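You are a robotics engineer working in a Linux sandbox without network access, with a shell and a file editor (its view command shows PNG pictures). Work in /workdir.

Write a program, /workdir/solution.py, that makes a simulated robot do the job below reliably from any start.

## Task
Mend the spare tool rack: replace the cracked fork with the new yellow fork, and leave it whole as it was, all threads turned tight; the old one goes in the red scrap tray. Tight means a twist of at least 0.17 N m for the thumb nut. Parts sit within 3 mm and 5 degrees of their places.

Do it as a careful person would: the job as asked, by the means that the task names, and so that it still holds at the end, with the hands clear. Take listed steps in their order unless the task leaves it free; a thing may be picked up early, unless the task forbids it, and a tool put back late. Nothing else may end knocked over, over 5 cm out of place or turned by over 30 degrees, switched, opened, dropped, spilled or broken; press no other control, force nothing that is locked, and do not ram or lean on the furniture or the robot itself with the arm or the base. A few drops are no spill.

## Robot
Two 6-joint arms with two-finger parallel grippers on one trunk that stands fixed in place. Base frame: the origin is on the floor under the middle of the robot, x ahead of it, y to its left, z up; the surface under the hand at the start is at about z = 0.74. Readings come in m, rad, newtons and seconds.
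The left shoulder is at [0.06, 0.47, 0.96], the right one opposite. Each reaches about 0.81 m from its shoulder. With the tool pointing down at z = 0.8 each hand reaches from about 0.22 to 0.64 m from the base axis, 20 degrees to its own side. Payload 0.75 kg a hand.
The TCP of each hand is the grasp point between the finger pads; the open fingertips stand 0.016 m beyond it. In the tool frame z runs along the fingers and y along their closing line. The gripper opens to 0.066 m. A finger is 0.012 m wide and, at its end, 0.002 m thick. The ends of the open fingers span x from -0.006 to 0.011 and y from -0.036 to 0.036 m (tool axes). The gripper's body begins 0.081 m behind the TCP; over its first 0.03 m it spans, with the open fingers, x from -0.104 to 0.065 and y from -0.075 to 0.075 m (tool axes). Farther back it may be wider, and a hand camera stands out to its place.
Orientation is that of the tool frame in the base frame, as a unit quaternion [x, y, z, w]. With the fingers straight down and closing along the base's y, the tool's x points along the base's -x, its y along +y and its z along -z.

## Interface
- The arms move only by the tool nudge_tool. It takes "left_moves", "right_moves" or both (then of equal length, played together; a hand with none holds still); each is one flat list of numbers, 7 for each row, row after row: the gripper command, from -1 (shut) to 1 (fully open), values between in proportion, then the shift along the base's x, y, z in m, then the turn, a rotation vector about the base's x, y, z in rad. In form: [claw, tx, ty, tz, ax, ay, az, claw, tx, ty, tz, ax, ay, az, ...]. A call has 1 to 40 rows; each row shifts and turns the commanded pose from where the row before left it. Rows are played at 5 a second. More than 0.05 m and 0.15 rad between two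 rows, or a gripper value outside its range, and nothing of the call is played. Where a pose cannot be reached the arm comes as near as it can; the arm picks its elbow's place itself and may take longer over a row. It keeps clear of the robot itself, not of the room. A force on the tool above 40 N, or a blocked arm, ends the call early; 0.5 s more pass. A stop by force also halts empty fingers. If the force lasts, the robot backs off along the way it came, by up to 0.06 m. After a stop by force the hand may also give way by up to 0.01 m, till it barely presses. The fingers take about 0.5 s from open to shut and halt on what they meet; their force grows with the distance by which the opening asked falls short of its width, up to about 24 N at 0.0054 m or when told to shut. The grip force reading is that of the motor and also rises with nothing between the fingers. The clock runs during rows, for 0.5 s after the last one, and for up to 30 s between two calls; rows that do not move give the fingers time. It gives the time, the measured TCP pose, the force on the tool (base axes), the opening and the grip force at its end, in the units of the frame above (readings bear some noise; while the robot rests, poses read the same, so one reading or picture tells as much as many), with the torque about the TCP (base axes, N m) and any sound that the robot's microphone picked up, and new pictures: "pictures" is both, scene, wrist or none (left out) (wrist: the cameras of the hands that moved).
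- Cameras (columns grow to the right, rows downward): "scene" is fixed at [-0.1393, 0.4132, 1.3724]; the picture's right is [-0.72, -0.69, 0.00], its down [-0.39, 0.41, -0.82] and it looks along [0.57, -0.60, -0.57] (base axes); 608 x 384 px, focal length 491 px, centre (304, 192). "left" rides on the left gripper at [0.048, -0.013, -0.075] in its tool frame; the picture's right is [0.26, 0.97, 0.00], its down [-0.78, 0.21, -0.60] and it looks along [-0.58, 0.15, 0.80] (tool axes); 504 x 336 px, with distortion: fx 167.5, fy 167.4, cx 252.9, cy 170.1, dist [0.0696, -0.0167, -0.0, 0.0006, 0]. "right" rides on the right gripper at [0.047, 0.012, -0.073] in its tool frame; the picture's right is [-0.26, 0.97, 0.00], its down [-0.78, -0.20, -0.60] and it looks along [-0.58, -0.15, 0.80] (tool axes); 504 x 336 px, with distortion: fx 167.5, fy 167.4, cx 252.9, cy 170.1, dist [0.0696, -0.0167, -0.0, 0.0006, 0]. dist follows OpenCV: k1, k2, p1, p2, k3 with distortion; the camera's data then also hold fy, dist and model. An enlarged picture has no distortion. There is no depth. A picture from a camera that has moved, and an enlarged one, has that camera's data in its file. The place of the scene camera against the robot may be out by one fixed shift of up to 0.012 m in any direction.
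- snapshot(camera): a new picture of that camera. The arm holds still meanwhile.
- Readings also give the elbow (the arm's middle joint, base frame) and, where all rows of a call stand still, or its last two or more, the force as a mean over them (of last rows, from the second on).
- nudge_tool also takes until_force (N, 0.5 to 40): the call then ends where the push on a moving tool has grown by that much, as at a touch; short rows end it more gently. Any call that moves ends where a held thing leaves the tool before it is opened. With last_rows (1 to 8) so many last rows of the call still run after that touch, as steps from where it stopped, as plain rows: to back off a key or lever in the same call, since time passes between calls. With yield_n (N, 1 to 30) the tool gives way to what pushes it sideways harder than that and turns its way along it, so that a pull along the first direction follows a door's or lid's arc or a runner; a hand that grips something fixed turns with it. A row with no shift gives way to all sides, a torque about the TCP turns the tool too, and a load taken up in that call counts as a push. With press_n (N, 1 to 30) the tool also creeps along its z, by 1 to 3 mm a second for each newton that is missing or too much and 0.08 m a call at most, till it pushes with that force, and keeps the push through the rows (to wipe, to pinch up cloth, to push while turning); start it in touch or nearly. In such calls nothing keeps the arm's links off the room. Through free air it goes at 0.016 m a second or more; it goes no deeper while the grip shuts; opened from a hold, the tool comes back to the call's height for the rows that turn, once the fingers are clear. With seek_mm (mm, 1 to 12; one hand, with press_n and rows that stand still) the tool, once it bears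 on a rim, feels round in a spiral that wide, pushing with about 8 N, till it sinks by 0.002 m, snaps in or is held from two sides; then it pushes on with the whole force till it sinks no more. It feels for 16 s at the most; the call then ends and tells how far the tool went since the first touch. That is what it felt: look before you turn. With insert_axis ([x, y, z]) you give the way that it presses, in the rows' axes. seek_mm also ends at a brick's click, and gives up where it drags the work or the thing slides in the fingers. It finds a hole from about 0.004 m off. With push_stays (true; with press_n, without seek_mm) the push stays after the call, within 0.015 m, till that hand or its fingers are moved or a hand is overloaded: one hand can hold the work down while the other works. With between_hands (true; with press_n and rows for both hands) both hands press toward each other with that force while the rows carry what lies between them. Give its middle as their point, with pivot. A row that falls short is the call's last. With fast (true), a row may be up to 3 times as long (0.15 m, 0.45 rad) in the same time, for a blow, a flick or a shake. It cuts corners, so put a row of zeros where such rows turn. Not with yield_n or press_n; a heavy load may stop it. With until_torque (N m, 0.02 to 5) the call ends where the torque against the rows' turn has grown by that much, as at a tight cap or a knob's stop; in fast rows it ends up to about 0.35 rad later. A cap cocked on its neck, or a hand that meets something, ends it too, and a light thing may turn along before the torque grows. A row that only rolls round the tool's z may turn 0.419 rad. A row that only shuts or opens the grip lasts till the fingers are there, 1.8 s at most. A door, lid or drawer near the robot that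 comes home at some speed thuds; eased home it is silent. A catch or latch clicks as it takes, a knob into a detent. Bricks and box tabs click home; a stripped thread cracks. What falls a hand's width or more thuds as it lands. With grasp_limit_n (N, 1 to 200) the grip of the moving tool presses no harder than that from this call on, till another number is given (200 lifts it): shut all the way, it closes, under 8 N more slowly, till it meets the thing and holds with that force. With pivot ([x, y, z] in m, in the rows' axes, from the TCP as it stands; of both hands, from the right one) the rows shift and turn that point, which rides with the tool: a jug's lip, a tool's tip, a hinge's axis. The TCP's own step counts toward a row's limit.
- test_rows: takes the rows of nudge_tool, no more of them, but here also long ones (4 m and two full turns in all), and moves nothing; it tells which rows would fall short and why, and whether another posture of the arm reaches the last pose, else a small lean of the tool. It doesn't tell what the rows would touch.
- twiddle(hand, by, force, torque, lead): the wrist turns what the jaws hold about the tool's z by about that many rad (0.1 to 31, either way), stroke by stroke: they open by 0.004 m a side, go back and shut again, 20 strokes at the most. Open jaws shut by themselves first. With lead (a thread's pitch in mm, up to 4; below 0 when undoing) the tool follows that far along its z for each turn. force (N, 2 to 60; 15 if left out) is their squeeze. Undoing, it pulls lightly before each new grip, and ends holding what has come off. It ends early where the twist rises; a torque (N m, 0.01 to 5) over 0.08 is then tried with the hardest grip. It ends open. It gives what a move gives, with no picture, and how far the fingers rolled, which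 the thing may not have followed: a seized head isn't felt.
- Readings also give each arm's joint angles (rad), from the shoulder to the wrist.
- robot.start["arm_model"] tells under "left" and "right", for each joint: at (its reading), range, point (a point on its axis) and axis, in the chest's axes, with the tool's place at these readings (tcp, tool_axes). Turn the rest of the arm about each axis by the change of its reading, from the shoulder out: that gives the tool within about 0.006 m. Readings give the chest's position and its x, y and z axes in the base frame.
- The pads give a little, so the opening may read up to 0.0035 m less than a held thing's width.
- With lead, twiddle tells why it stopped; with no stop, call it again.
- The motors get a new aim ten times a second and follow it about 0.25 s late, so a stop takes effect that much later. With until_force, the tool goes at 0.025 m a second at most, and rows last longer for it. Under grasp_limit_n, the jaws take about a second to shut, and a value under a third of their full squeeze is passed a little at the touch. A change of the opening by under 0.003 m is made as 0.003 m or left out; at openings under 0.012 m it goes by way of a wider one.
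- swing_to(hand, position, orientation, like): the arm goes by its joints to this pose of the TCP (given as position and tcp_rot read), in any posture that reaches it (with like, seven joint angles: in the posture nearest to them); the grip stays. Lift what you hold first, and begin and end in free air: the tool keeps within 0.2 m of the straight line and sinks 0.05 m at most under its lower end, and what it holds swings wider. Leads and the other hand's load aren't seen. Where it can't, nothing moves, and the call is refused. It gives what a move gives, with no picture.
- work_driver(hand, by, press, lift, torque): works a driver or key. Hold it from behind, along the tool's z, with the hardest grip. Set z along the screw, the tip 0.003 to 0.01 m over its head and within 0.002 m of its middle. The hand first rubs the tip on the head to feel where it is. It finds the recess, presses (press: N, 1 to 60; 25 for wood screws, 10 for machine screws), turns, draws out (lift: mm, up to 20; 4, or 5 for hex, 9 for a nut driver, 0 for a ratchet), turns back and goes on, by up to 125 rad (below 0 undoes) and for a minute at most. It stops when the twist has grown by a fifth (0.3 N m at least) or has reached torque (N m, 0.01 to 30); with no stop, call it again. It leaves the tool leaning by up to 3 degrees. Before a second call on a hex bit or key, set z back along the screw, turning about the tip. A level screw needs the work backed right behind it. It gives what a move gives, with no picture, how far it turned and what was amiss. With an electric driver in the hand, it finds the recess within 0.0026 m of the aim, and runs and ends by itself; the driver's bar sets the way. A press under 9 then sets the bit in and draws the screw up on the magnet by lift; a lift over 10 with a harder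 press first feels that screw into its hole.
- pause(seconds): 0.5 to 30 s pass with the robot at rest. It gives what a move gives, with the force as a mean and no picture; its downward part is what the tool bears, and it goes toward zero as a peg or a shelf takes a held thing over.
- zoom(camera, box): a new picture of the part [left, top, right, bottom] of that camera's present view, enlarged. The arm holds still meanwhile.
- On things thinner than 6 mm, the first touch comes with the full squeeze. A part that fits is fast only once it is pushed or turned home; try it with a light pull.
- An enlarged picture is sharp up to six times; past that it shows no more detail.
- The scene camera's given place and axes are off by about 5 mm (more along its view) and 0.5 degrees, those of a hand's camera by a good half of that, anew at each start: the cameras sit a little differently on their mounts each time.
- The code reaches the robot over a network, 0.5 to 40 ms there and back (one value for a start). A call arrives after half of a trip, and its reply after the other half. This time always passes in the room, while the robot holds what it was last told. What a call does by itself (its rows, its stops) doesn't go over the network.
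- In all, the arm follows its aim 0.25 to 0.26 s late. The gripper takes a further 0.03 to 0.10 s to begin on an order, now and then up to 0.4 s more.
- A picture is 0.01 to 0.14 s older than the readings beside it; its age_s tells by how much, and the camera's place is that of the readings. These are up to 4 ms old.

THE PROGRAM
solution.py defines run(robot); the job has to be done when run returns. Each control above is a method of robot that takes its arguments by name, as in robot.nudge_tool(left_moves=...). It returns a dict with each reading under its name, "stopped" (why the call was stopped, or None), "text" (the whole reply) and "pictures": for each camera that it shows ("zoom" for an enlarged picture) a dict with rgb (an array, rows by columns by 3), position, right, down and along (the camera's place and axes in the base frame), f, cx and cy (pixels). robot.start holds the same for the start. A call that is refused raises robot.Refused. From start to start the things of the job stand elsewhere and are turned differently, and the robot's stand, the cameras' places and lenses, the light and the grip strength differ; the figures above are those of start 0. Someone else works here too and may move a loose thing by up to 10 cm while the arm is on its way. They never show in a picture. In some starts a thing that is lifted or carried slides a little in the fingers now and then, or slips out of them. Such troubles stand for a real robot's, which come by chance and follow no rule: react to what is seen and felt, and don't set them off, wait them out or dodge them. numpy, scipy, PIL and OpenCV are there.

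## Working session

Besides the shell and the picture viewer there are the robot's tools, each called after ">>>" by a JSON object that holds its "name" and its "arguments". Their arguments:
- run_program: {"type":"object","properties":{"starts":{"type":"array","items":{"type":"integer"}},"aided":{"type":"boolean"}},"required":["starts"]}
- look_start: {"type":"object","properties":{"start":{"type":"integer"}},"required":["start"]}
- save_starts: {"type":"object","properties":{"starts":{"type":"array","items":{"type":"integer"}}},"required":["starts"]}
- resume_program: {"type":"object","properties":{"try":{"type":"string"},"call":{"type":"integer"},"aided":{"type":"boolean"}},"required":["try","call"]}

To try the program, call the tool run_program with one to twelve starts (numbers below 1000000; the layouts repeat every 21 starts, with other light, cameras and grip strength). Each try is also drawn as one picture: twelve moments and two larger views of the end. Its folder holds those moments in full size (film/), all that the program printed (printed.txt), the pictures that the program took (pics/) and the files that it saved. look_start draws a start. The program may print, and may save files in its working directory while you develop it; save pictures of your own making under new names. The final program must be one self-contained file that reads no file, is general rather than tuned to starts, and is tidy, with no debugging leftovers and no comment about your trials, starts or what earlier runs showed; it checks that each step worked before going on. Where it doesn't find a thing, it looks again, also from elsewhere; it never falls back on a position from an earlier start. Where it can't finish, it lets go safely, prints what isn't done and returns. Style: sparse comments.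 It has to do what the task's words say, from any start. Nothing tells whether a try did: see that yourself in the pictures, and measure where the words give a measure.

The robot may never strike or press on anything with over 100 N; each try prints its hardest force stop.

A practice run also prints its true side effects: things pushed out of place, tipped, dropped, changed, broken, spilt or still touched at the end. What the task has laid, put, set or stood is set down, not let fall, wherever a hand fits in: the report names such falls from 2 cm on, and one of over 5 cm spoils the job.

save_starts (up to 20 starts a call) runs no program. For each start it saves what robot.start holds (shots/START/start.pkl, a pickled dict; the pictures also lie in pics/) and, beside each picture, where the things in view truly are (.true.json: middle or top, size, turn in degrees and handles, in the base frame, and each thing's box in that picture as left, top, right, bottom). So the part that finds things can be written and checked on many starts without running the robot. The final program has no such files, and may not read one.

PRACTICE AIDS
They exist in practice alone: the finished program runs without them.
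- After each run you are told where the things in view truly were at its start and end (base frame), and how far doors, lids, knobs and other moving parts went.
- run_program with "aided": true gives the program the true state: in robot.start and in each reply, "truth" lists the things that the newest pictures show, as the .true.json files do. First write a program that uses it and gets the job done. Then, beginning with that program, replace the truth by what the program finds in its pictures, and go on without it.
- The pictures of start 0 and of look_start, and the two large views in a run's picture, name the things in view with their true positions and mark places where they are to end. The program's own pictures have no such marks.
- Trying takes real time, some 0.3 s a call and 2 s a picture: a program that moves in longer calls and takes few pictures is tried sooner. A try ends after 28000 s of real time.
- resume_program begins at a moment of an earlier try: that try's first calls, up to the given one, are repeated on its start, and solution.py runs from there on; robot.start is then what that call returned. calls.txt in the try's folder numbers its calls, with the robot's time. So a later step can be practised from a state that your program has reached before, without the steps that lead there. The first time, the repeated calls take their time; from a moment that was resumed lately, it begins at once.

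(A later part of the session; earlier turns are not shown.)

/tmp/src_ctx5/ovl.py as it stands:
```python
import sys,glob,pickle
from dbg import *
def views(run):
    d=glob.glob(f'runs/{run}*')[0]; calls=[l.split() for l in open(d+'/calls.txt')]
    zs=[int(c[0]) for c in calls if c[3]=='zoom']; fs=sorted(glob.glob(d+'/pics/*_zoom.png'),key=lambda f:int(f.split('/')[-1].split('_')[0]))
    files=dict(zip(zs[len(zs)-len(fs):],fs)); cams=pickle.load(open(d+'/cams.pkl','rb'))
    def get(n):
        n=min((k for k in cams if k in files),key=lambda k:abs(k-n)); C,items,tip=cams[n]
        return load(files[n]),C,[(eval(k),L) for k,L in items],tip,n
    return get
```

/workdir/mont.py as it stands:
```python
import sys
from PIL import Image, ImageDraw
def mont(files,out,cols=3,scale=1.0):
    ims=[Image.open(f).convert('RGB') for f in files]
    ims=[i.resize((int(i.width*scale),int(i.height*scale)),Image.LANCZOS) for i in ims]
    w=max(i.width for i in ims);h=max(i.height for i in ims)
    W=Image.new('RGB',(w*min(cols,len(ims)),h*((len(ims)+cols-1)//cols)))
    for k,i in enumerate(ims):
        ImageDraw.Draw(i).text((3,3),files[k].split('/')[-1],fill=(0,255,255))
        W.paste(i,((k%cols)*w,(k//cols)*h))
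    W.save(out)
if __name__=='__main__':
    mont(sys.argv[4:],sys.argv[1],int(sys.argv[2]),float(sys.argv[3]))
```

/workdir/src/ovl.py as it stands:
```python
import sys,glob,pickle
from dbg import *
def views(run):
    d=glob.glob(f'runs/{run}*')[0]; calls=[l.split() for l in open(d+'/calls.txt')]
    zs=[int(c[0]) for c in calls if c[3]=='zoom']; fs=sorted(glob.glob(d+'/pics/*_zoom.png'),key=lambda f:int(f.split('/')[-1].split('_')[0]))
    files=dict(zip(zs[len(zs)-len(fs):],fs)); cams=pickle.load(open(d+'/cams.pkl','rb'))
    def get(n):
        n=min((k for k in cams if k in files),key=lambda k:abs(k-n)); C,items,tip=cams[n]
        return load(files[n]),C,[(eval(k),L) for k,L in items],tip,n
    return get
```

```bash
cd /workdir; ls runs | tail -14; d=$(ls -d runs/049*131); grep -n "===" $d/log.txt | tail -5; sed -n '/=== bring_holder/,$p' $d/log.txt | head -40; ls $d/pics | tail -20; cat ov.py; cat pic.py
```

```text
047_start116
048_start122
049_start128
049_start129
049_start130
049_start131
049_start132
049_start133
049_start134
049_start135
049_start136
049_start137
049_start138
049_start142
179:=== mount_clamp call 436 t 1020
198:=== tighten_thumb call 510 t 1120
308:=== tighten_thumb call 696 t 1510
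449:=== bring_holder_ call 876 t 1869
486:    print('=== %s call %d t %.0f'%(name,self.robot.n,self.robot.t)); dump(self,'%d_%s'%(self.robot.n,name)); super().persist(step,*a)
=== bring_holder_ call 876 t 1869
    look 885 0.59 [-0.2 -0.1 -0.3] [-0.1  0.1  0.1]
    measure 887 tool holder 0.74 [-0.6  0.1 -1.6] [ 0.7  0.  -0. ]
    measure 892 tool holder 0.73 [-1.6  0.6 -0.1] [-0.   0.3  0.2]
    measure 895 tool holder 0.75 [-5.5  2.  -2.8] [0.7 0.3 0.1]
896  1928 true at   [0.4 0.6 0.8] [-0.2  0.   0.1] w49.8 | [-174.1 -112.8    7.7] [ 0.8 -1.6  0.7] | ['[-167. -115.   10.] yaw -174 tilt 178']
898  1929 true gripped [-0.4  0.3  0.9] [-0.5  0.   0.4] w29.6 | [-174.  -112.8    7.6] [ 0.8 -1.5  0.5] | ['[-167. -115.   10.] yaw -175 tilt 178']
   SOUND 902 ['heard: thud']
right hand: stopped in row 1 (left hand): the held thing left the tool; the commanded pose is now the measured one
the tool holder is not where it should be
Traceback (most recent call last):
  File "solution.py", line 1371, in persist
    if step(*arguments):
       ~~~~^^^^^^^^^^^^
  File "solution.py", line 1874, in bring_holder
    return self.hand_over(self.worker)
           ~~~~~~~~~~~~~~^^^^^^^^^^^^^
  File "solution.py", line 1853, in hand_over
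    self.check_hold(hand)
    ~~~~~~~~~~~~~~~^^^^^^
  File "solution.py", line 984, in check_hold
    raise Lost(part)
<run_path>.Lost: the tool holder is not where it should be

During handling of the above exception, another exception occurred:

Traceback (most recent call last):
  File "solution.py", line 2195, in main
    try: w.mend()
         ~~~~~~^^
  File "solution.py", line 2065, in mend
    self.return_holder()
    ~~~~~~~~~~~~~~~~~~^^
  File "solution.py", line 1971, in return_holder
    self.persist(step)
    ~~~~~~~~~~~~^^^^^^
  File "solution.py", line 2160, in persist
    print('=== %s call %d t %.0f'%(name,self.robot.n,self.robot.t)); dump(self,'%d_%s'%(self.robot.n,name)); super().persist(step,*a)
                                                                                                             ~~~~~~~~~~~~~~~^^^^^^^^^
  File "solution.py", line 1375, in persist
903_left.json
903_left.png
914_left.json
914_left.png
924_left.json
924_left.png
934_left.json
934_left.png
947_zoom.json
947_zoom.png
949_zoom.json
949_zoom.png
954_zoom.json
954_zoom.png
957_zoom.json
957_zoom.png
959_left.json
959_left.png
961_left.json
961_left.png
import sys; sys.path.insert(0,'src')
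from ovl import *
get=views(sys.argv[1]); ims=[]
for n in sys.argv[4:]:
    v,C,items,tip,n=get(int(n)); im=overlay(v,C,items,float(sys.argv[3])); cv2.putText(im,str(n),(4,14),0,.5,(255,255,0)); ims.append(im)
grid(ims,int(sys.argv[2]))
import sys,glob
from mont import mont
run,cols,scale=sys.argv[1],int(sys.argv[2]),float(sys.argv[3]); d=glob.glob(f'runs/{run}*')[0]
calls=[l.split() for l in open(d+'/calls.txt')]
zs=[int(c[0]) for c in calls if c[3] in('zoom',)]; fs=sorted(glob.glob(d+'/pics/*_zoom.png'),key=lambda f:int(f.split('/')[-1].split('_')[0]))
zs=zs[len(zs)-len(fs):]
pick=[min(zip(zs,fs),key=lambda p:abs(p[0]-int(n))) for n in sys.argv[4:]]
print([(z,f.split('/')[-1]) for z,f in pick]); mont([f for _,f in pick],'pics/a.png',cols,scale)
```

```bash
cd /workdir; for d in runs/049*; do echo $d; grep -B9 "true gripped" $d/log.txt | cut -c1-200 | grep -v "^--" | grep -E "measure|true"; grep "true handed" $d/log.txt | cut -c1-200; done
```

```text
runs/049_start128
    measure 148 tool holder 0.76 [-0.2  0.1  0.5] [ 0.1 -1.1  0.3]
    measure 154 tool holder 0.69 [-0.5  0.   0. ] [-0.  -0.1  0. ]
    measure 157 tool holder 0.75 [ 0.4 -1.8  1.6] [-0.1 -0.2  0. ]
    measure 161 tool holder 0.76 [-0.3 -0.1 -0.1] [-0.  -0.1  0. ]
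162   330 true at   [0.4 0.2 0.9] [-0.   0.1 -0.2] w29.9 | [-169.3  -94.    16.2] [-0.  -1.9  0.6] | ['[-169.  -93.   14.] yaw -179 tilt 178']
164   335 true gripped [0.5 0.7 0.4] [-0.   0.1 -0.2] w11.9 | [-169.4  -94.    15.8] [-0.1 -1.9  0.6] | ['[-169.  -93.   14.] yaw -179 tilt 179']
890  1864 true      [0. 0. 0.] [0. 0. 0.] w20.9 | [  0.  -22.   24.9] [0. 0. 0.] | ['[  0. -22.  24.] yaw -56 tilt 0']
    measure 904 tool holder 0.71 [-0.5  2.1 -0.5] [0.4 0.3 0.1]
    measure 907 tool holder 0.67 [-0.7 -0.3 -0.2] [-0.3  0.3  0.2]
    measure 911 tool holder 0.68 [-0.9  0.6 -0.5] [0.1 0.2 0.1]
913  1923 true at   [0.3 0.3 0.6] [-0.3  0.1  0.5] w49.7 | [-168.   -88.5   10. ] [ 0.2 -1.1  1. ] | ['[-166.  -89.   10.] yaw -168 tilt 179']
915  1924 true gripped [-0.   0.4  0.1] [-0.4  0.3  0.8] w29.9 | [-168.   -88.4   10. ] [ 0.2 -1.1  1. ] | ['[-166.  -89.   10.] yaw -168 tilt 179']
170   342 true handed [2.1 1.6 1.5] [ 0.2 -0.1 -0.4] w11.9 | [-167.   -93.4   16.2] [-0.  -1.9  0.6] | ['[-168.  -93.   15.] yaw -179 tilt 179']
921  1931 true handed [0.3 0.8 0.3] [-0.4  0.3  0.8] w29.9 | [-167.7  -87.8   10.7] [ 0.2 -1.1  1. ] | ['[-166.  -89.   10.] yaw -168 tilt 179']
runs/049_start129
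    measure 89 tool holder 0.65 [-0.7 -0.4  0.9] [ 0.9 -1.3  0.2]
    measure 95 tool holder 0.66 [-0.5 -1.5 -0.6] [-0.2 -0.7 -0.6]
    measure 101 tool holder 0.67 [-0.2 -0.  -0. ] [ 0. -0. -0.]
    measure 106 tool holder 0.69 [ 0.2  0.  -0.1] [-0.  0. -0.]
109   221 true at   [ 0.  -0.3  0.1] [ 0.1 -0.2 -0.3] w30.0 | [-170.6   -3.6   18.1] [ 0.5 -2.5 -1.2] | ['[-170.   -2.   18.] yaw -180 tilt 177']
111   222 true gripped [ 0.5 -0.1  0.5] [ 0.2 -0.3 -0.1] w12.0 | [-170.7   -3.6   18.2] [ 0.5 -2.5 -1.2] | ['[-170.   -2.   18.] yaw -180 tilt 178']
1057  2017 true      [0. 0. 0.] [0. 0. 0.] w20.4 | [  0.  -22.   24.6] [0. 0. 0.] | ['[  0. -22.  24.] yaw -71 tilt 0']
    measure 1072 tool holder 0.59 [-2.  -0.1  1.2] [ 0.   0.4 -0.2]
    measure 1081 tool holder 0.61 [-0.2  0.  -0.1] [-0.  0. -0.]
    measure 1085 tool holder 0.59 [0.2 0.2 0.1] [ 0.1 -0.   0. ]
1085  2078 true at   [0.4 0.3 1. ] [ 0.1 -0.1  0.2] w50.4 | [-169.3   -8.    16.2] [ 0.3 -2.4 -1.4] | ['[-168.   -8.   15.] yaw 171 tilt 178']
1087  2083 true gripped [0.9 0.9 0.7] [-0.1  0.1  0.1] w29.6 | [-169.1   -7.5   15.5] [ 0.5 -2.4 -1.3] | ['[-168.   -8.   15.] yaw 171 tilt 178']
117   229 true handed [ 1.5 -1.   1.6] [ 0.1 -0.5 -0.2] w12.0 | [-169.    -4.4   17.8] [ 0.5 -2.6 -1.3] | ['[-169.   -3.   19.] yaw 179 tilt 178']
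1093  2090 true handed [1.2 0.7 1.6] [ 0.1 -0.  -0.2] w29.6 | [-169.5   -7.9   16.6] [ 0.3 -2.3 -1.5] | ['[-167.   -8.   16.] yaw 171 tilt 178']
runs/049_start130
    measure 141 tool holder 0.75 [0.4 0.  0.3] [ 0.5 -0.6  0.2]
    measure 147 tool holder 0.62 [-1.2 -0.3 -0.9] [-0.3 -0.  -0.4]
    measure 152 tool holder 0.75 [0.  1.3 1.3] [-0.1 -0.3 -0.3]
    measure 155 tool holder 0.90 [-0.1  0.3 -0.3] [-0. -0. -0.]
157   332 true at   [ 0.1  0.7 -0.7] [-0.1  0.2  0.2] w30.4 | [-170.1   -1.    17.8] [ 0.1 -1.4 -0.9] | ['[-169.   -1.   16.] yaw 179 tilt 178']
159   332 true gripped [ 0.5  0.9 -0.9] [-0.2  0.1  0.1] w11.9 | [-170.3   -1.    17.9] [ 0.1 -1.4 -0.9] | ['[-169.   -1.   16.] yaw 179 tilt 178']
165   339 true handed [ 1.3  0.6 -0.4] [-0.3 -0.   0.3] w11.9 | [-168.8   -1.5   17. ] [-0.1 -1.4 -0.7] | ['[-169.   -2.   17.] yaw 179 tilt 179']
runs/049_start131
    measure 100 tool holder 0.78 [-0.6  0.3  0.8] [-0.5 -1.4  0. ]
    measure 106 tool holder 0.66 [-0.3  0.1  0.1] [-0.  -0.1 -0. ]
    measure 109 tool holder 0.73 [-0.   0.2  0.2] [-0. -0. -0.]
    measure 115 tool holder 0.80 [-0.  -0.1  0. ] [0. 0. 0.]
115   242 true at   [0.2 0.4 0.9] [-0.1 -0.3 -0. ] w30.0 | [-169.7 -119.7   13.9] [-0.5 -1.8  0.5] | ['[-170. -119.   11.] yaw -180 tilt 178']
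117   248 true gripped [0.6 0.4 2.7] [ 0.  -0.3 -0. ] w11.8 | [-169.7 -119.6   13.3] [-0.5 -1.8  0.5] | ['[-170. -119.   11.] yaw -180 tilt 179']
872  1866 true      [0. 0. 0.] [0. 0. 0.] w19.8 | [  0.  -22.   24.7] [0. 0. 0.] | ['[  0. -22.  24.] yaw -71 tilt 0']
    measure 887 tool holder 0.74 [-0.6  0.1 -1.6] [ 0.7  0.  -0. ]
    measure 892 tool holder 0.73 [-1.6  0.6 -0.1] [-0.   0.3  0.2]
    measure 895 tool holder 0.75 [-5.5  2.  -2.8] [0.7 0.3 0.1]
896  1928 true at   [0.4 0.6 0.8] [-0.2  0.   0.1] w49.8 | [-174.1 -112.8    7.7] [ 0.8 -1.6  0.7] | ['[-167. -115.   10.] yaw -174 tilt 178']
898  1929 true gripped [-0.4  0.3  0.9] [-0.5  0.   0.4] w29.6 | [-174.  -112.8    7.6] [ 0.8 -1.5  0.5] | ['[-167. -115.   10.] yaw -175 tilt 178']
123   255 true handed [1.4 0.8 3.7] [ 0.  -0.5 -0.2] w11.8 | [-168.2 -119.2   14.5] [-0.5 -1.9  0.5] | ['[-169. -119.   12.] yaw -176 tilt 179']
runs/049_start132
    measure 144 tool holder 0.71 [-0. -0. -0.] [ 0. -0.  0.]
    measure 150 tool holder 0.76 [-3.3 -0.8 -1.6] [-0.5  0.3 -0.5]
    measure 155 tool holder 0.87 [-0.3 -0.2  0.1] [ 0. -0.  0.]
    measure 160 tool holder 0.92 [-0.7  0.  -0.2] [ 0.1 -0.1 -0. ]
165   333 true at   [-0.1  0.1  0.1] [0.1 0.1 0.2] w30.6 | [-173.8   89.9   11.6] [-0.6 -0.4 -0.9] | ['[-171.   90.   11.] yaw 179 tilt 180']
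167   334 true gripped [-0.4  0.5  0. ] [0.1 0.1 0.2] w11.7 | [-174.2   90.2   11.6] [-0.6 -0.4 -0.9] | ['[-171.   91.   11.] yaw 179 tilt 179']
916  1852 true      [0. 0. 0.] [0. 0. 0.] w19.8 | [  0.  -22.   24.9] [0. 0. 0.] | ['[  0. -22.  24.] yaw 60 tilt 0']
    measure 929 tool holder 0.64 [1.6 0.4 2. ] [ 0.7 -0.2  0.1]
    measure 935 tool holder 0.67 [ 1.2 -0.4 -0.5] [ 0.5  0.8 -0.5]
    measure 938 tool holder 0.66 [-0.   0.1 -0. ] [ 0.1  0.  -0. ]
938  1906 true at   [-0.   0.2  1. ] [0.3 0.3 0.1] w49.9 | [-168.4   90.     7. ] [ 0.8 -0.1 -1. ] | ['[-169.   90.    5.] yaw 174 tilt 179']
940  1911 true gripped [1.1 1.1 1. ] [ 0.5  0.3 -0.1] w29.3 | [-168.3   90.1    6.4] [ 0.9 -0.1 -1.1] | ['[-169.   90.    4.] yaw 175 tilt 179']
173   340 true handed [0.5 0.3 0.5] [-0.  -0.2  0.1] w11.4 | [-173.1   90.1   12.5] [-0.6 -0.3 -0.9] | ['[-171.   90.   12.] yaw 177 tilt 179']
946  1917 true handed [1.7 0.9 1.6] [ 0.5  0.2 -0.2] w29.3 | [-168.1   90.3    7.6] [ 0.8 -0.1 -1. ] | ['[-168.   90.    5.] yaw 174 tilt 179']
runs/049_start133
    measure 140 tool holder 0.61 [-0. -0.  0.] [ 0. -0.  0.]
    measure 146 tool holder 0.66 [-0.8  0.1  0.4] [ 0.3 -0.8 -0.1]
    measure 152 tool holder 0.75 [-0.3  0.1 -0.2] [-0.  -0.1 -0. ]
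    measure 156 tool holder 0.86 [-0.8  1.2  1.3] [-0.4  0.3 -0.4]
157   302 true at   [ 0.3 -0.9  0.5] [-0.1 -0.2 -0.1] w29.9 | [-170.8   -0.2   19.9] [ 0.1 -1.1 -1.1] | ['[-168.   -1.   18.] yaw 179 tilt 178']
159   303 true gripped [-0.5 -0.2  0.6] [ 0.1 -0.1 -0.1] w11.7 | [-171.4    0.1   20.3] [ 0.2 -1.1 -1. ] | ['[-169.    0.   18.] yaw 179 tilt 178']
1661  2796 true      [0. 0. 0.] [0. 0. 0.] w20.7 | [  0.  -22.   24.2] [0. 0. 0.] | ['[  0. -22.  24.] yaw -131 tilt 0']
    measure 1675 tool holder 0.62 [ 1.1 -0.8  0.4] [-0.1 -0.2  0.1]
    measure 1678 tool holder 0.56 [ 0.5  0.7 -0.7] [ 0.3 -0.  -0. ]
    measure 1682 tool holder 0.55 [0.1 0.1 0. ] [ 0. -0.  0.]
1684  2859 true at   [ 0.9 -0.7 -0. ] [ 0.1 -0.3 -0. ] w49.8 | [-164.2   -3.7   18.9] [ 0.3 -2.3 -0.7] | ['[-164.   -4.   18.] yaw 172 tilt 178']
1686  2860 true gripped [ 0.4 -0.8  0. ] [ 0.1 -0.1 -0.1] w29.6 | [-164.5   -4.1   18.9] [ 0.2 -2.3 -0.7] | ['[-164.   -5.   18.] yaw 172 tilt 178']
165   309 true handed [ 0.5 -0.7  2.1] [-0.1 -0.4 -0.1] w11.7 | [-169.9   -1.    19.9] [ 0.  -1.4 -1. ] | ['[-168.   -1.   19.] yaw 179 tilt 178']
1692  2867 true handed [ 1.2 -1.3  1.3] [ 0.4 -0.3 -0.5] w29.6 | [-163.4   -5.3   19.2] [ 0.2 -2.3 -0.8] | ['[-164.   -5.   19.] yaw 172 tilt 177']
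runs/049_start134
    measure 94 tool holder 0.74 [-0.4 -0.4  0.4] [ 0.7 -1.1  0.2]
    measure 100 tool holder 0.91 [-1.2  1.  -0.2] [ 0.  -0.2 -0.1]
    measure 103 tool holder 0.70 [ 0.1  0.2 -0.1] [-0.  0. -0.]
    measure 107 tool holder 0.80 [1.  0.6 1. ] [ 0.  -0.2 -0.1]
108   220 true at   [-0.7 -0.6 -0.6] [ 0.1  0.3 -0.2] w30.0 | [-168.4   92.3   14.6] [ 0.8 -1.8 -0.3] | ['[-168.   92.   12.] yaw -180 tilt 177']
110   224 true gripped [-1.3 -0.2 -2.1] [ 0.2  0.2 -0.2] w12.1 | [-168.6   92.5   14. ] [ 0.8 -1.8 -0.3] | ['[-168.   92.   12.] yaw -180 tilt 177']
847  1784 true      [0. 0. 0.] [0. 0. 0.] w19.5 | [  0.  -22.   24.8] [0. 0. 0.] | ['[  0. -22.  24.] yaw -40 tilt 0']
    measure 860 tool holder 0.58 [ 0.5 -2.7 -1. ] [-0.8  0.   0.1]
    measure 863 tool holder 0.59 [-0.6  0.4 -0.1] [ 0.2  0.2 -0.2]
    measure 867 tool holder 0.68 [-0.5 -0.2 -0.5] [ 0.1  0.2 -0.1]
871  1844 true at   [-0.2  0.5  0.5] [ 0.3  0.1 -0.2] w50.3 | [-165.8   85.4   12.3] [ 0.1 -1.8 -0.1] | ['[-165.   86.   11.] yaw 179 tilt 178']
873  1846 true gripped [-0.   0.6  0.8] [ 0.2  0.2 -0.3] w29.3 | [-165.8   85.4   12.3] [ 0.1 -1.8 -0.1] | ['[-165.   87.   11.] yaw 179 tilt 179']
116   231 true handed [-0.2 -0.5 -1.3] [ 0.2 -0.1 -0.1] w12.1 | [-168.5   92.1   15.1] [ 0.8 -1.8 -0.3] | ['[-167.   91.   13.] yaw -180 tilt 177']
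879  1852 true handed [0.4 0.6 1.6] [ 0.3 -0.1 -0.4] w29.3 | [-165.6   85.8   13.3] [ 0.  -1.9 -0.1] | ['[-165.   87.   12.] yaw 179 tilt 178']
runs/049_start135
    measure 146 tool holder 0.71 [-0.5 -0.5  0.6] [ 0.7 -1.1  0.2]
    measure 152 tool holder 0.68 [-1.4 -2.8 -2.8] [-0.2 -0.1 -0.4]
    measure 156 tool holder 0.52 [ 0.   0.4 -0.3] [-0.  0. -0.]
    measure 160 tool holder 0.73 [0.  3.1 3. ] [-0.3  0.4 -0.2]
162   309 true at   [-1.1  0.4  0. ] [ 0.1  0.3 -0. ] w30.8 | [-201.    -2.4   18. ] [ 0.4 -0.9 -1.2] | ['[-199.   -3.   16.] yaw 179 tilt 178']
164   310 true gripped [-0.4  0.7 -0.9] [0.2 0.2 0. ] w12.0 | [-201.5   -2.3   18. ] [ 0.4 -0.7 -1.2] | ['[-200.   -3.   16.] yaw 179 tilt 178']
1430  2594 true      [0. 0. 0.] [0. 0. 0.] w20.8 | [  0.  -22.   24.5] [0. 0. 0.] | ['[  0. -22.  24.] yaw -125 tilt 0']
    measure 1444 tool holder 0.62 [-0.5 -2.2  1.1] [-0.6  0.1  0. ]
    measure 1449 tool holder 0.47 [-0.  0. -0.] [ 0.  0. -0.]
    measure 1453 tool holder 0.61 [-0.8  0.4 -0.7] [ 0.6  0.2 -0.2]
1458  2663 true at   [-0.5 -0.1 -0.7] [ 0.   0.2 -0.2] w49.8 | [-201.8   -6.3   12.9] [ 0.8 -0.7 -1.3] | ['[-201.   -7.   12.] yaw 166 tilt 179']
1460  2664 true gripped [ 0.  -0.4 -0.7] [ 0.2  0.3 -0.2] w29.9 | [-201.8   -6.3   12.9] [ 0.8 -0.7 -1.2] | ['[-201.   -7.   12.] yaw 166 tilt 179']
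170   317 true handed [ 0.   0.  -0.4] [0.2 0.1 0.2] w11.9 | [-201.1   -2.6   17. ] [ 0.3 -0.8 -1.2] | ['[-200.   -4.   17.] yaw 179 tilt 179']
1466  2670 true handed [-0.  -0.3 -0.2] [ 0.1  0.3 -0.4] w29.9 | [-201.3   -6.6   14.5] [ 0.7 -0.8 -1.3] | ['[-201.   -6.   12.] yaw 166 tilt 179']
runs/049_start136
    measure 85 tool holder 0.63 [0.3 0.2 0.3] [-0.8 -0.6 -0.5]
    measure 91 tool holder 0.67 [-1.6 -0.  -0.4] [ 0.  -0.4  0.3]
    measure 95 tool holder 0.68 [0.3 0.1 0.1] [ 0.  0. -0.]
    measure 102 tool holder 0.78 [-0.2 -0.3  0.7] [0.1 0.1 0. ]
102   217 true at   [ 0.2  0.7 -0.1] [-0.1 -0.2 -0.3] w30.0 | [-170.1  -90.9   14.7] [-0.5 -1.   0.3] | ['[-169.  -91.   14.] yaw -179 tilt 178']
104   222 true gripped [-0.3  0.   1.2] [-0.4 -0.1  0. ] w11.9 | [-170.7  -91.3   14.5] [-0.5 -1.1  0.1] | ['[-169.  -92.   14.] yaw -179 tilt 178']
110   228 true handed [0.3 0.4 2.6] [-0.3 -0.2 -0. ] w11.9 | [-169.7  -90.4   15.5] [-0.4 -1.1  0.3] | ['[-170.  -91.   15.] yaw -179 tilt 179']
runs/049_start137
    measure 142 tool holder 0.59 [-0.1 -0.1  0.7] [-0.1  0.3  0. ]
    measure 148 tool holder 0.70 [-1.1 -0.8 -0.3] [-0.4  0.2 -0.5]
    measure 157 tool holder 0.79 [-0.  -0.  -0.1] [-0. -0. -0.]
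    measure 162 tool holder 0.85 [0.3 0.6 0.9] [ 0.1 -0.5 -0.2]
163   346 true at   [-0.   0.7  0.2] [-0.  -0.1 -0.3] w30.3 | [-170.7   -2.6   17.4] [-0.6 -0.1 -1.3] | ['[-171.   -3.   16.] yaw -180 tilt 180']
165   347 true gripped [-0.3  0.8  0.6] [ 0.  -0.1 -0.5] w12.0 | [-170.8   -2.5   17.7] [-0.6 -0.1 -1.3] | ['[-171.   -3.   16.] yaw -180 tilt 179']
1021  2071 true      [0. 0. 0.] [0. 0. 0.] w20.7 | [  0.  -22.   24.6] [0. 0. 0.] | ['[  0. -22.  24.] yaw -68 tilt 0']
    measure 1037 tool holder 0.57 [ 0.2 -0.4  0.2] [-0.1 -0.   0. ]
    measure 1044 tool holder 0.54 [-2.9 -1.1 -0.4] [-0.5  0.   0.1]
    measure 1047 tool holder 0.58 [3.4 1.3 0.4] [ 0.7  0.  -0.1]
1049  2141 true at   [0.1 0.5 0.5] [-0.   0.3  0.3] w49.8 | [-167.5   -5.7   14.2] [-0.5 -0.5 -1. ] | ['[-168.   -7.   13.] yaw 173 tilt 178']
1051  2143 true gripped [ 0.5  1.3 -0.3] [ 0.4  0.3 -0. ] w29.4 | [-167.4   -5.3   13.9] [-0.5 -0.5 -1. ] | ['[-167.   -5.   13.] yaw 173 tilt 179']
171   354 true handed [0.4 0.2 0.8] [-0.1 -0.2 -0.3] w12.0 | [-170.5   -2.6   16.6] [-0.7 -0.  -1.2] | ['[-170.   -3.   16.] yaw -180 tilt 179']
1057  2149 true handed [0.7 0.6 0.9] [ 0.4  0.  -0.5] w29.4 | [-167.2   -5.3   14.9] [-0.5 -0.6 -1.3] | ['[-167.   -6.   14.] yaw 172 tilt 178']
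runs/049_start138
    measure 140 tool holder 0.69 [-0.  -0.2  0.9] [0.  0.5 0.2]
    measure 146 tool holder 0.50 [-1.   1.2 -0.3] [ 0.5 -1.2 -0.1]
    measure 151 tool holder 0.63 [-0.  -0.2  0.2] [ 0. -0.  0.]
    measure 156 tool holder 0.75 [0.7 0.2 0.5] [-0.4 -0.9 -1.2]
161   322 true at   [0.5 0.1 0.8] [-0.1 -0.1  0.1] w30.6 | [-169.1   -0.1   19.7] [ 0.3 -2.3 -1.4] | ['[-169.    0.   17.] yaw -180 tilt 177']
163   323 true gripped [ 0.5 -0.1  0.5] [-0.1 -0.1  0. ] w11.8 | [-169.2   -0.4   19.7] [ 0.2 -2.3 -1.3] | ['[-169.   -1.   17.] yaw -180 tilt 177']
1247  2291 true      [0. 0. 0.] [0. 0. 0.] w19.6 | [  0.  -22.   24.6] [0. 0. 0.] | ['[  0. -22.  24.] yaw -86 tilt 0']
    measure 1262 tool holder 0.63 [-1.1 -2.  -0.4] [-0.2  0.3 -0.2]
    measure 1266 tool holder 0.44 [ 0.  0. -0.] [ 0.  0. -0.]
    measure 1271 tool holder 0.57 [-0.6 -0.6  0.1] [ 0.4  0.2 -0.2]
1274  2376 true at   [0.6 0.7 0.7] [ 0.3 -0.1 -0. ] w49.6 | [-170.3   -4.6    9.7] [ 1.  -1.  -1.7] | ['[-168.   -4.    9.] yaw 168 tilt 178']
1276  2377 true gripped [0.9 0.4 0.7] [ 0.3  0.1 -0.1] w29.5 | [-170.4   -4.4    9.6] [ 1.1 -1.1 -1.7] | ['[-169.   -4.    9.] yaw 168 tilt 178']
169   329 true handed [ 0.9 -0.7  1.5] [-0.3 -0.3  0.1] w11.8 | [-168.2   -1.2   19.2] [ 0.1 -2.4 -1.3] | ['[-168.   -1.   18.] yaw -180 tilt 177']
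1282  2382 true handed [0.5 0.7 1.3] [ 0.4 -0.1 -0.1] w29.5 | [-169.8   -4.2   10.6] [ 1.  -1.2 -1.7] | ['[-169.   -4.   10.] yaw 168 tilt 178']
runs/049_start142
    measure 124 tool holder 0.63 [ 0.   0.  -0.1] [-0.1  0.  -0.1]
    measure 130 tool holder 1.00 [-1.2 -0.3  0.2] [-0.  -0.2  0.1]
    measure 133 tool holder 0.94 [-0.2 -0.2 -0.3] [ 0. -0.  0.]
    measure 139 tool holder 0.88 [-0.1 -0.3 -0.5] [0. 0. 0.]
140   311 true at   [-0.9  0.6  0.2] [ 0.  0. -0.] w29.9 | [-200.3 -211.6   12.5] [ -0.2  -0.4 -39.5] | ['[-199.  -210.7   11. ] yaw 142 tilt 180']
142   312 true gripped [-0.9  0.5 -0.2] [-0.   0.   0.1] w11.6 | [-200.4 -211.5   12.4] [ -0.2  -0.4 -39.5] | ['[-199.  -210.7   11. ] yaw 142 tilt 179']
862  1846 true      [0. 0. 0.] [0. 0. 0.] w20.4 | [  0.  -22.   24.9] [0. 0. 0.] | ['[  0.4 -22.6  24. ] yaw -40 tilt 0']
    measure 875 tool holder 0.60 [2.  1.2 0.3] [ 0.2 -0.3 -0.2]
    measure 878 tool holder 0.58 [ 0.  -0.1 -0.1] [-0.  0.  0.]
    measure 884 tool holder 0.56 [-0.4 -0.4 -0.1] [-0.4  0.1  0.1]
885  1891 true at   [ 0.3 -0.4  0.2] [-0.3  0.4  0.2] w50.3 | [-194.9 -211.8   10.8] [ -0.4  -0.9 -39.7] | ['[-194.1 -211.4    8. ] yaw 139 tilt 179']
887  1893 true gripped [ 0.5  0.1 -0.8] [-0.1  0.7  0.3] w29.9 | [-194.9 -211.8   10.7] [ -0.4  -0.9 -39.7] | ['[-194.1 -211.4    8. ] yaw 139 tilt 179']
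148   319 true handed [0.1 0.3 0.4] [-0.2 -0.2  0.2] w11.6 | [-200.2 -211.3   13.3] [ -0.3  -0.5 -39.4] | ['[-197.6 -210.7   11. ] yaw 141 tilt 179']
893  1899 true handed [ 1.7  0.7 -0.3] [-0.3  0.5  0.8] w29.9 | [-192.9 -211.2   11.5] [ -0.5  -1.1 -39.5] | ['[-193.4 -210.7    9. ] yaw 139 tilt 179']
```

```bash
cd /workdir; d=$(ls -d runs/049*135); sed -n '/=== hang_holder/,$p' $d/log.txt | head -60 | cut -c1-220
```

```text
=== hang_holder_ call 1467 t 2670
    measure 1471 tool holder 0.64 [ 1.   0.6 -0.4] [-0.1  0.5 -0. ]
1472  2684 true      [ 1.3 -1.5 -0.6] [-0.3 -0.4 -0.2] w29.9 | [-148.6   -1.5    9.9] [-0.3 -0.4 -0.2] | ['[-149.   -2.    9.] yaw 167 tilt 179']
    look 1478 0.69 [-0.1  0.2 -0.2] [-0.  -0.1 -0.1]
    measure 1480 tool holder 0.62 [ 0.  0. -0.] [-0.  0.  0.]
1487  2705 true before [0.3 0.3 0.8] [ 0.2  0.  -0.1] w29.9 | [-114.7    0.4    6.3] [ 0.2  0.  -0.1] | ['[-114.    0.    6.] yaw 167 tilt 179']
1489  2706 true -0.106 [ 0.4 -0.1  0.2] [-0.1 -0.2  0.1] w29.9 | [-105.5   -0.1    5.7] [-0.1 -0.2  0.1] | ['[-105.    0.    5.] yaw 168 tilt 179']
1491  2708 true -0.098 [ 0.1 -1.4 -1.3] [-0.  -0.  -0.3] w29.9 | [-97.9  -1.4   4.2] [-0.  -0.  -0.3] | ['[-97.  -2.   4.] yaw 167 tilt 179']
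1493  2710 true -0.091 [-0.4 -2.  -1.5] [-0.5 -0.1 -0.4] w29.9 | [-91.4  -2.1   4.1] [-0.5 -0.1 -0.4] | ['[-91.  -2.   3.] yaw 167 tilt 179']
1495  2711 true -0.086 [-2.9 -1.2 -1.2] [-0.3 -0.3 -0. ] w29.8 | [-88.8  -1.3   4.3] [-0.3 -0.3 -0. ] | ['[-89.  -2.   4.] yaw 168 tilt 178']
1497  2713 true -0.082 [-5.1 -0.6 -1.1] [-0.3  0.3  0. ] w29.8 | [-87.2  -0.7   4.4] [-0.3  0.3  0. ] | ['[-88.  -2.   4.] yaw 170 tilt 175']
    measure 1500 tool holder 0.65 [-0.5  0.2 -0.4] [-2.3  4.2 -0.4]
   SOUND 1504 ['heard: thud']
1504  2724 true back [0. 0. 0.] [0. 0. 0.] w50.0 | [-88.3   0.    4. ] [0. 0. 0.] | []
=== seat_holder_ call 1505 t 2724
    look 1510 0.86 [-0.1 -0.1 -0.3] [0. 0. 0.]
    measure 1512 tool holder 0.06 [ 0.  0. -0.] [-0. -0.  0.]
    measure 1514 tool holder 0.07 [-0.1 -0.  -0. ] [-0.  0.  0.]
    measure 1516 tool holder 0.05 [-0. -0.  0.] [ 0.  0. -0.]
    measure 1518 tool holder 0.06 [-0.1  0.  -0. ] [-0.  0.  0.]
    measure 1520 tool holder 0.10 [-0. -0. -0.] [ 0. -0. -0.]
the tool holder is not seen in the fork
    look 1527 0.77 [-0.3  0.8  0.2] [0.1 0.  0.1]
    look 1530 0.85 [ 0.1 -0.2 -0.1] [-0.  -0.1 -0. ]
    look 1534 0.83 [-0.5 -0.  -0.2] [-0.   0.1  0.1]
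    measure 1536 tool holder 0.12 [-0.1  0.   0. ] [ 0.  0. -0.]
    measure 1538 tool holder 0.11 [-0.3 -0.  -0. ] [ 0. -0. -0.]
    measure 1540 tool holder 0.04 [ 0. -0. -0.] [ 0. -0.  0.]
    measure 1542 tool holder 0.04 [-0.1  0.  -0. ] [ 0.  0. -0.]
    measure 1544 tool holder 0.06 [ 0. -0. -0.] [ 0. -0.  0.]
the tool holder is not seen in the fork
    look 1551 0.80 [-0.3  0.4  0.2] [0.1 0.  0. ]
    look 1554 0.85 [ 0.2 -0.3 -0. ] [-0.1  0.  -0. ]
    look 1558 0.82 [-0.5  0.2  0.1] [0.  0.1 0. ]
    measure 1560 tool holder 0.13 [-0.4 -0.  -0. ] [ 0. -0.  0.]
    measure 1562 tool holder 0.12 [-0.5 -0.  -0. ] [ 0. -0.  0.]
    measure 1564 tool holder 0.14 [ 7.4 -0.   0.1] [ 0.   0.2 -0. ]
    measure 1566 tool holder 0.02 [ 0. -0.  0.] [-0. -0.  0.]
    measure 1568 tool holder 0.12 [-0. -0. -0.] [ 0. -0. -0.]
Traceback (most recent call last):
  File "solution.py", line 2195, in main
    try: w.mend()
         ~~~~~~^^
  File "solution.py", line 2065, in mend
    self.return_holder()
    ~~~~~~~~~~~~~~~~~~^^
  File "solution.py", line 1971, in return_holder
    self.persist(step)
    ~~~~~~~~~~~~^^^^^^
  File "solution.py", line 2160, in persist
    print('=== %s call %d t %.0f'%(name,self.robot.n,self.robot.t)); dump(self,'%d_%s'%(self.robot.n,name)); super().persist(step,*a)
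                                                                                                             ~~~~~~~~~~~~~~~^^^^^^^^^
  File "solution.py", line 1371, in persist
    if step(*arguments):
       ~~~~^^^^^^^^^^^^
  File "solution.py", line 1951, in seat_holder
    self.sight_holder(hand)
    ~~~~~~~~~~~~~~~~~^^^^^^
  File "solution.py", line 1748, in sight_holder
    raise Trouble('the tool holder is not seen in the fork')
```

```bash
cd /workdir; for d in runs/049* runs/046* runs/045* runs/044* runs/043*; do echo $d; sed -n '/=== hang_holder/,/=== seat_holder/p' $d/log.txt | grep -B2 "true back" | cut -c1-200; done 2>/dev/null
```

```text
runs/049_start128
952  1973 true -0.079 [-3.  -0.9 -0.4] [-0.1  0.3 -0.3] w29.9 | [-82.   -0.9   5.1] [-0.1  0.3 -0.3] | ['[-80.  -1.   5.] yaw -170 tilt 179']
    measure 955 tool holder 0.70 [ 0.6 -0.3 -0.1] [1.  2.1 0. ]
959  1985 true back [0. 0. 0.] [0. 0. 0.] w49.7 | [-81.8   0.    4. ] [0. 0. 0.] | ['[-80.  -1.   4.] yaw -170 tilt 180']
runs/049_start129
1121  2128 true -0.079 [-3.7  0.8 -0.5] [-0.   0.1  0.3] w29.6 | [-82.7   0.8   5. ] [-0.   0.1  0.3] | ['[-81.   1.   4.] yaw 173 tilt 179']
    measure 1124 tool holder 0.66 [0. 0. 0.] [ 0. -0.  0.]
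1128  2138 true back [0. 0. 0.] [0. 0. 0.] w49.6 | [-82.1   0.    4. ] [0. 0. 0.] | ['[-81.   1.   4.] yaw 172 tilt 180']
runs/049_start130
runs/049_start131
runs/049_start132
974  1955 true -0.079 [-2.1  0.7 -0.7] [-0.1  0.2  0. ] w29.0 | [-81.2   0.7   4.9] [-0.1  0.2  0. ] | ['[-81.   1.   5.] yaw 175 tilt 176']
    measure 977 tool holder 0.65 [ 0.9  0.5 -0.2] [-0.7  2.3  0.1]
981  1966 true back [0. 0. 0.] [0. 0. 0.] w50.2 | [-80.1   0.    4. ] [0. 0. 0.] | ['[-83.   1.   4.] yaw 172 tilt 180']
runs/049_start133
1722  2905 true -0.079 [-1.4  1.3  0.1] [ 0.1 -0.   0.2] w29.4 | [-80.4   1.3   5.6] [ 0.1 -0.   0.2] | ['[-81.   1.   4.] yaw 173 tilt 179']
    measure 1725 tool holder 0.68 [ 0.  -0.  -0.1] [-0.8  1.9  0.1]
1729  2916 true back [0. 0. 0.] [0. 0. 0.] w50.3 | [-80.7   0.    4. ] [0. 0. 0.] | ['[-81.   1.   4.] yaw 173 tilt 180']
runs/049_start134
912  1896 true -0.079 [-2.1  0.6 -0.3] [-0.3 -0.1 -0. ] w29.6 | [-81.1   0.5   5.2] [-0.3 -0.1 -0. ] | ['[-81.   0.   5.] yaw 179 tilt 177']
    measure 915 tool holder 0.66 [ 0.3  0.4 -0.5] [-0.6  2.  -0. ]
919  1906 true back [0. 0. 0.] [0. 0. 0.] w50.3 | [-80.3   0.    4. ] [0. 0. 0.] | ['[-83.   0.   4.] yaw 172 tilt 180']
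runs/049_start135
    measure 1500 tool holder 0.65 [-0.5  0.2 -0.4] [-2.3  4.2 -0.4]
   SOUND 1504 ['heard: thud']
1504  2724 true back [0. 0. 0.] [0. 0. 0.] w50.0 | [-88.3   0.    4. ] [0. 0. 0.] | []
runs/049_start136
runs/049_start137
1088  2190 true -0.079 [-2.3  0.6 -0.5] [ 0.   0.3 -0.2] w29.4 | [-81.4   0.6   5. ] [ 0.   0.3 -0.2] | ['[-82.   0.   5.] yaw 173 tilt 180']
    measure 1091 tool holder 0.56 [ 0. -0. -0.] [-0.  0.  0.]
1095  2201 true back [0. 0. 0.] [0. 0. 0.] w50.4 | [-80.2   0.    4. ] [0. 0. 0.] | ['[-82.   0.   4.] yaw 172 tilt 180']
runs/049_start138
1313  2424 true -0.079 [-3.4  0.3 -1. ] [-0.2  0.3  0.4] w29.5 | [-82.5   0.3   4.5] [-0.2  0.3  0.4] | ['[-81.   1.   4.] yaw 170 tilt 179']
    measure 1316 tool holder 0.66 [-0.2 -0.2 -0.4] [-0.9  1.3 -0. ]
1320  2434 true back [0. 0. 0.] [0. 0. 0.] w49.5 | [-82.5   0.    4. ] [0. 0. 0.] | ['[-81.   1.   4.] yaw 170 tilt 180']
runs/049_start142
938  1959 true -0.079 [-3.2 -1.3  0.3] [-0.2 -0.1 -0.5] w29.6 | [-82.1  -1.3   5.7] [-0.2 -0.1 -0.5] | ['[-82.3  -0.7   5. ] yaw 179 tilt 178']
    measure 941 tool holder 0.66 [-0.1  0.4 -0.5] [ 0.4  0.7 -0.2]
945  1971 true back [0. 0. 0.] [0. 0. 0.] w49.6 | [-82.5   0.    4. ] [0. 0. 0.] | ['[-82.3  -0.7   4. ] yaw 179 tilt 180']
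runs/046_start124
runs/045_start116
runs/045_start117
1099  2202 true -0.079 [-3.3  0.7  0.1] [0.1 0.1 0.3] w29.6 | [-82.3   0.7   5.6] [0.1 0.1 0.3] | ['[-82.   1.   5.] yaw 168 tilt 180']
    measure 1101 tool holder 0.63 [0. 0. 0.] [ 0. -0. -0.]
1105  2212 true back [0. 0. 0.] [0. 0. 0.] w49.6 | [-81.6   0.    4. ] [0. 0. 0.] | ['[-82.   1.   4.] yaw 169 tilt 180']
runs/045_start118
1713  3021 true -0.079 [-2.5  1.2 -0.4] [0.1 0.  0.1] w29.9 | [-81.5   1.2   5.1] [0.1 0.  0.1] | ['[-81.   1.   4.] yaw 169 tilt 180']
    measure 1715 tool holder 0.63 [ 0.1  0.1 -0.5] [-0.3  2.   0.3]
1719  3031 true back [0. 0. 0.] [0. 0. 0.] w49.9 | [-81.   0.   4.] [0. 0. 0.] | ['[-81.   1.   4.] yaw 170 tilt 180']
runs/045_start119
985  2082 true -0.079 [-2.9 -1.  -0.4] [ 0.1 -0.1 -0.1] w30.0 | [-81.9  -0.9   5.1] [ 0.1 -0.1 -0.1] | ['[-81.  -1.   5.] yaw -167 tilt 177']
    measure 987 tool holder 0.65 [3.6 0.2 0.7] [3.1 3.2 0.7]
991  2091 true back [0. 0. 0.] [0. 0. 0.] w50.1 | [-78.9   0.    4. ] [0. 0. 0.] | ['[-81.   0.   4.] yaw -168 tilt 180']
runs/045_start120
runs/045_start121
808  1788 true -0.079 [-3.3 -0.4  0.4] [ 0.   0.  -0.6] w29.8 | [-82.3  -0.4   5.9] [ 0.   0.  -0.6] | ['[-83.1   0.    4. ] yaw 176 tilt 179']
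    measure 810 tool holder 0.56 [ 0. -0. -0.] [0. 0. 0.]
814  1797 true back [0. 0. 0.] [0. 0. 0.] w49.8 | [-82.1   0.    4. ] [0. 0. 0.] | ['[-83.1   0.    4. ] yaw 176 tilt 180']
runs/045_start122
runs/045_start123
1349  2430 true -0.079 [-2.3  0.9  0.1] [-0.1 -0.2  0.2] w29.2 | [-81.3   0.8   5.6] [-0.1 -0.2  0.2] | ['[-81.   1.   5.] yaw 169 tilt 177']
    measure 1351 tool holder 0.59 [ 0.2  0.1 -0.8] [-1.1  1.8 -0.1]
1355  2439 true back [0. 0. 0.] [0. 0. 0.] w50.0 | [-80.8   0.    4. ] [0. 0. 0.] | ['[-83.   0.   4.] yaw 170 tilt 180']
runs/045_start124
runs/045_start125
842  1908 true -0.079 [-3.8 -2.1 -1. ] [-0.1  0.4 -0.3] w30.0 | [-82.9  -2.1   4.5] [-0.1  0.4 -0.3] | ['[-82.  -1.   4.] yaw -179 tilt 180']
    measure 844 tool holder 0.73 [ 0. -0.  0.] [ 0. -0.  0.]
848  1918 true back [0. 0. 0.] [0. 0. 0.] w49.9 | [-81.7   0.    4. ] [0. 0. 0.] | ['[-82.  -1.   4.] yaw -176 tilt 180']
runs/044_start116
runs/044_start117
runs/044_start118
runs/044_start119
runs/044_start120
runs/044_start121
runs/044_start122
runs/044_start123
runs/044_start124
runs/044_start125
runs/044_start126
runs/044_start127
runs/043_start111
```

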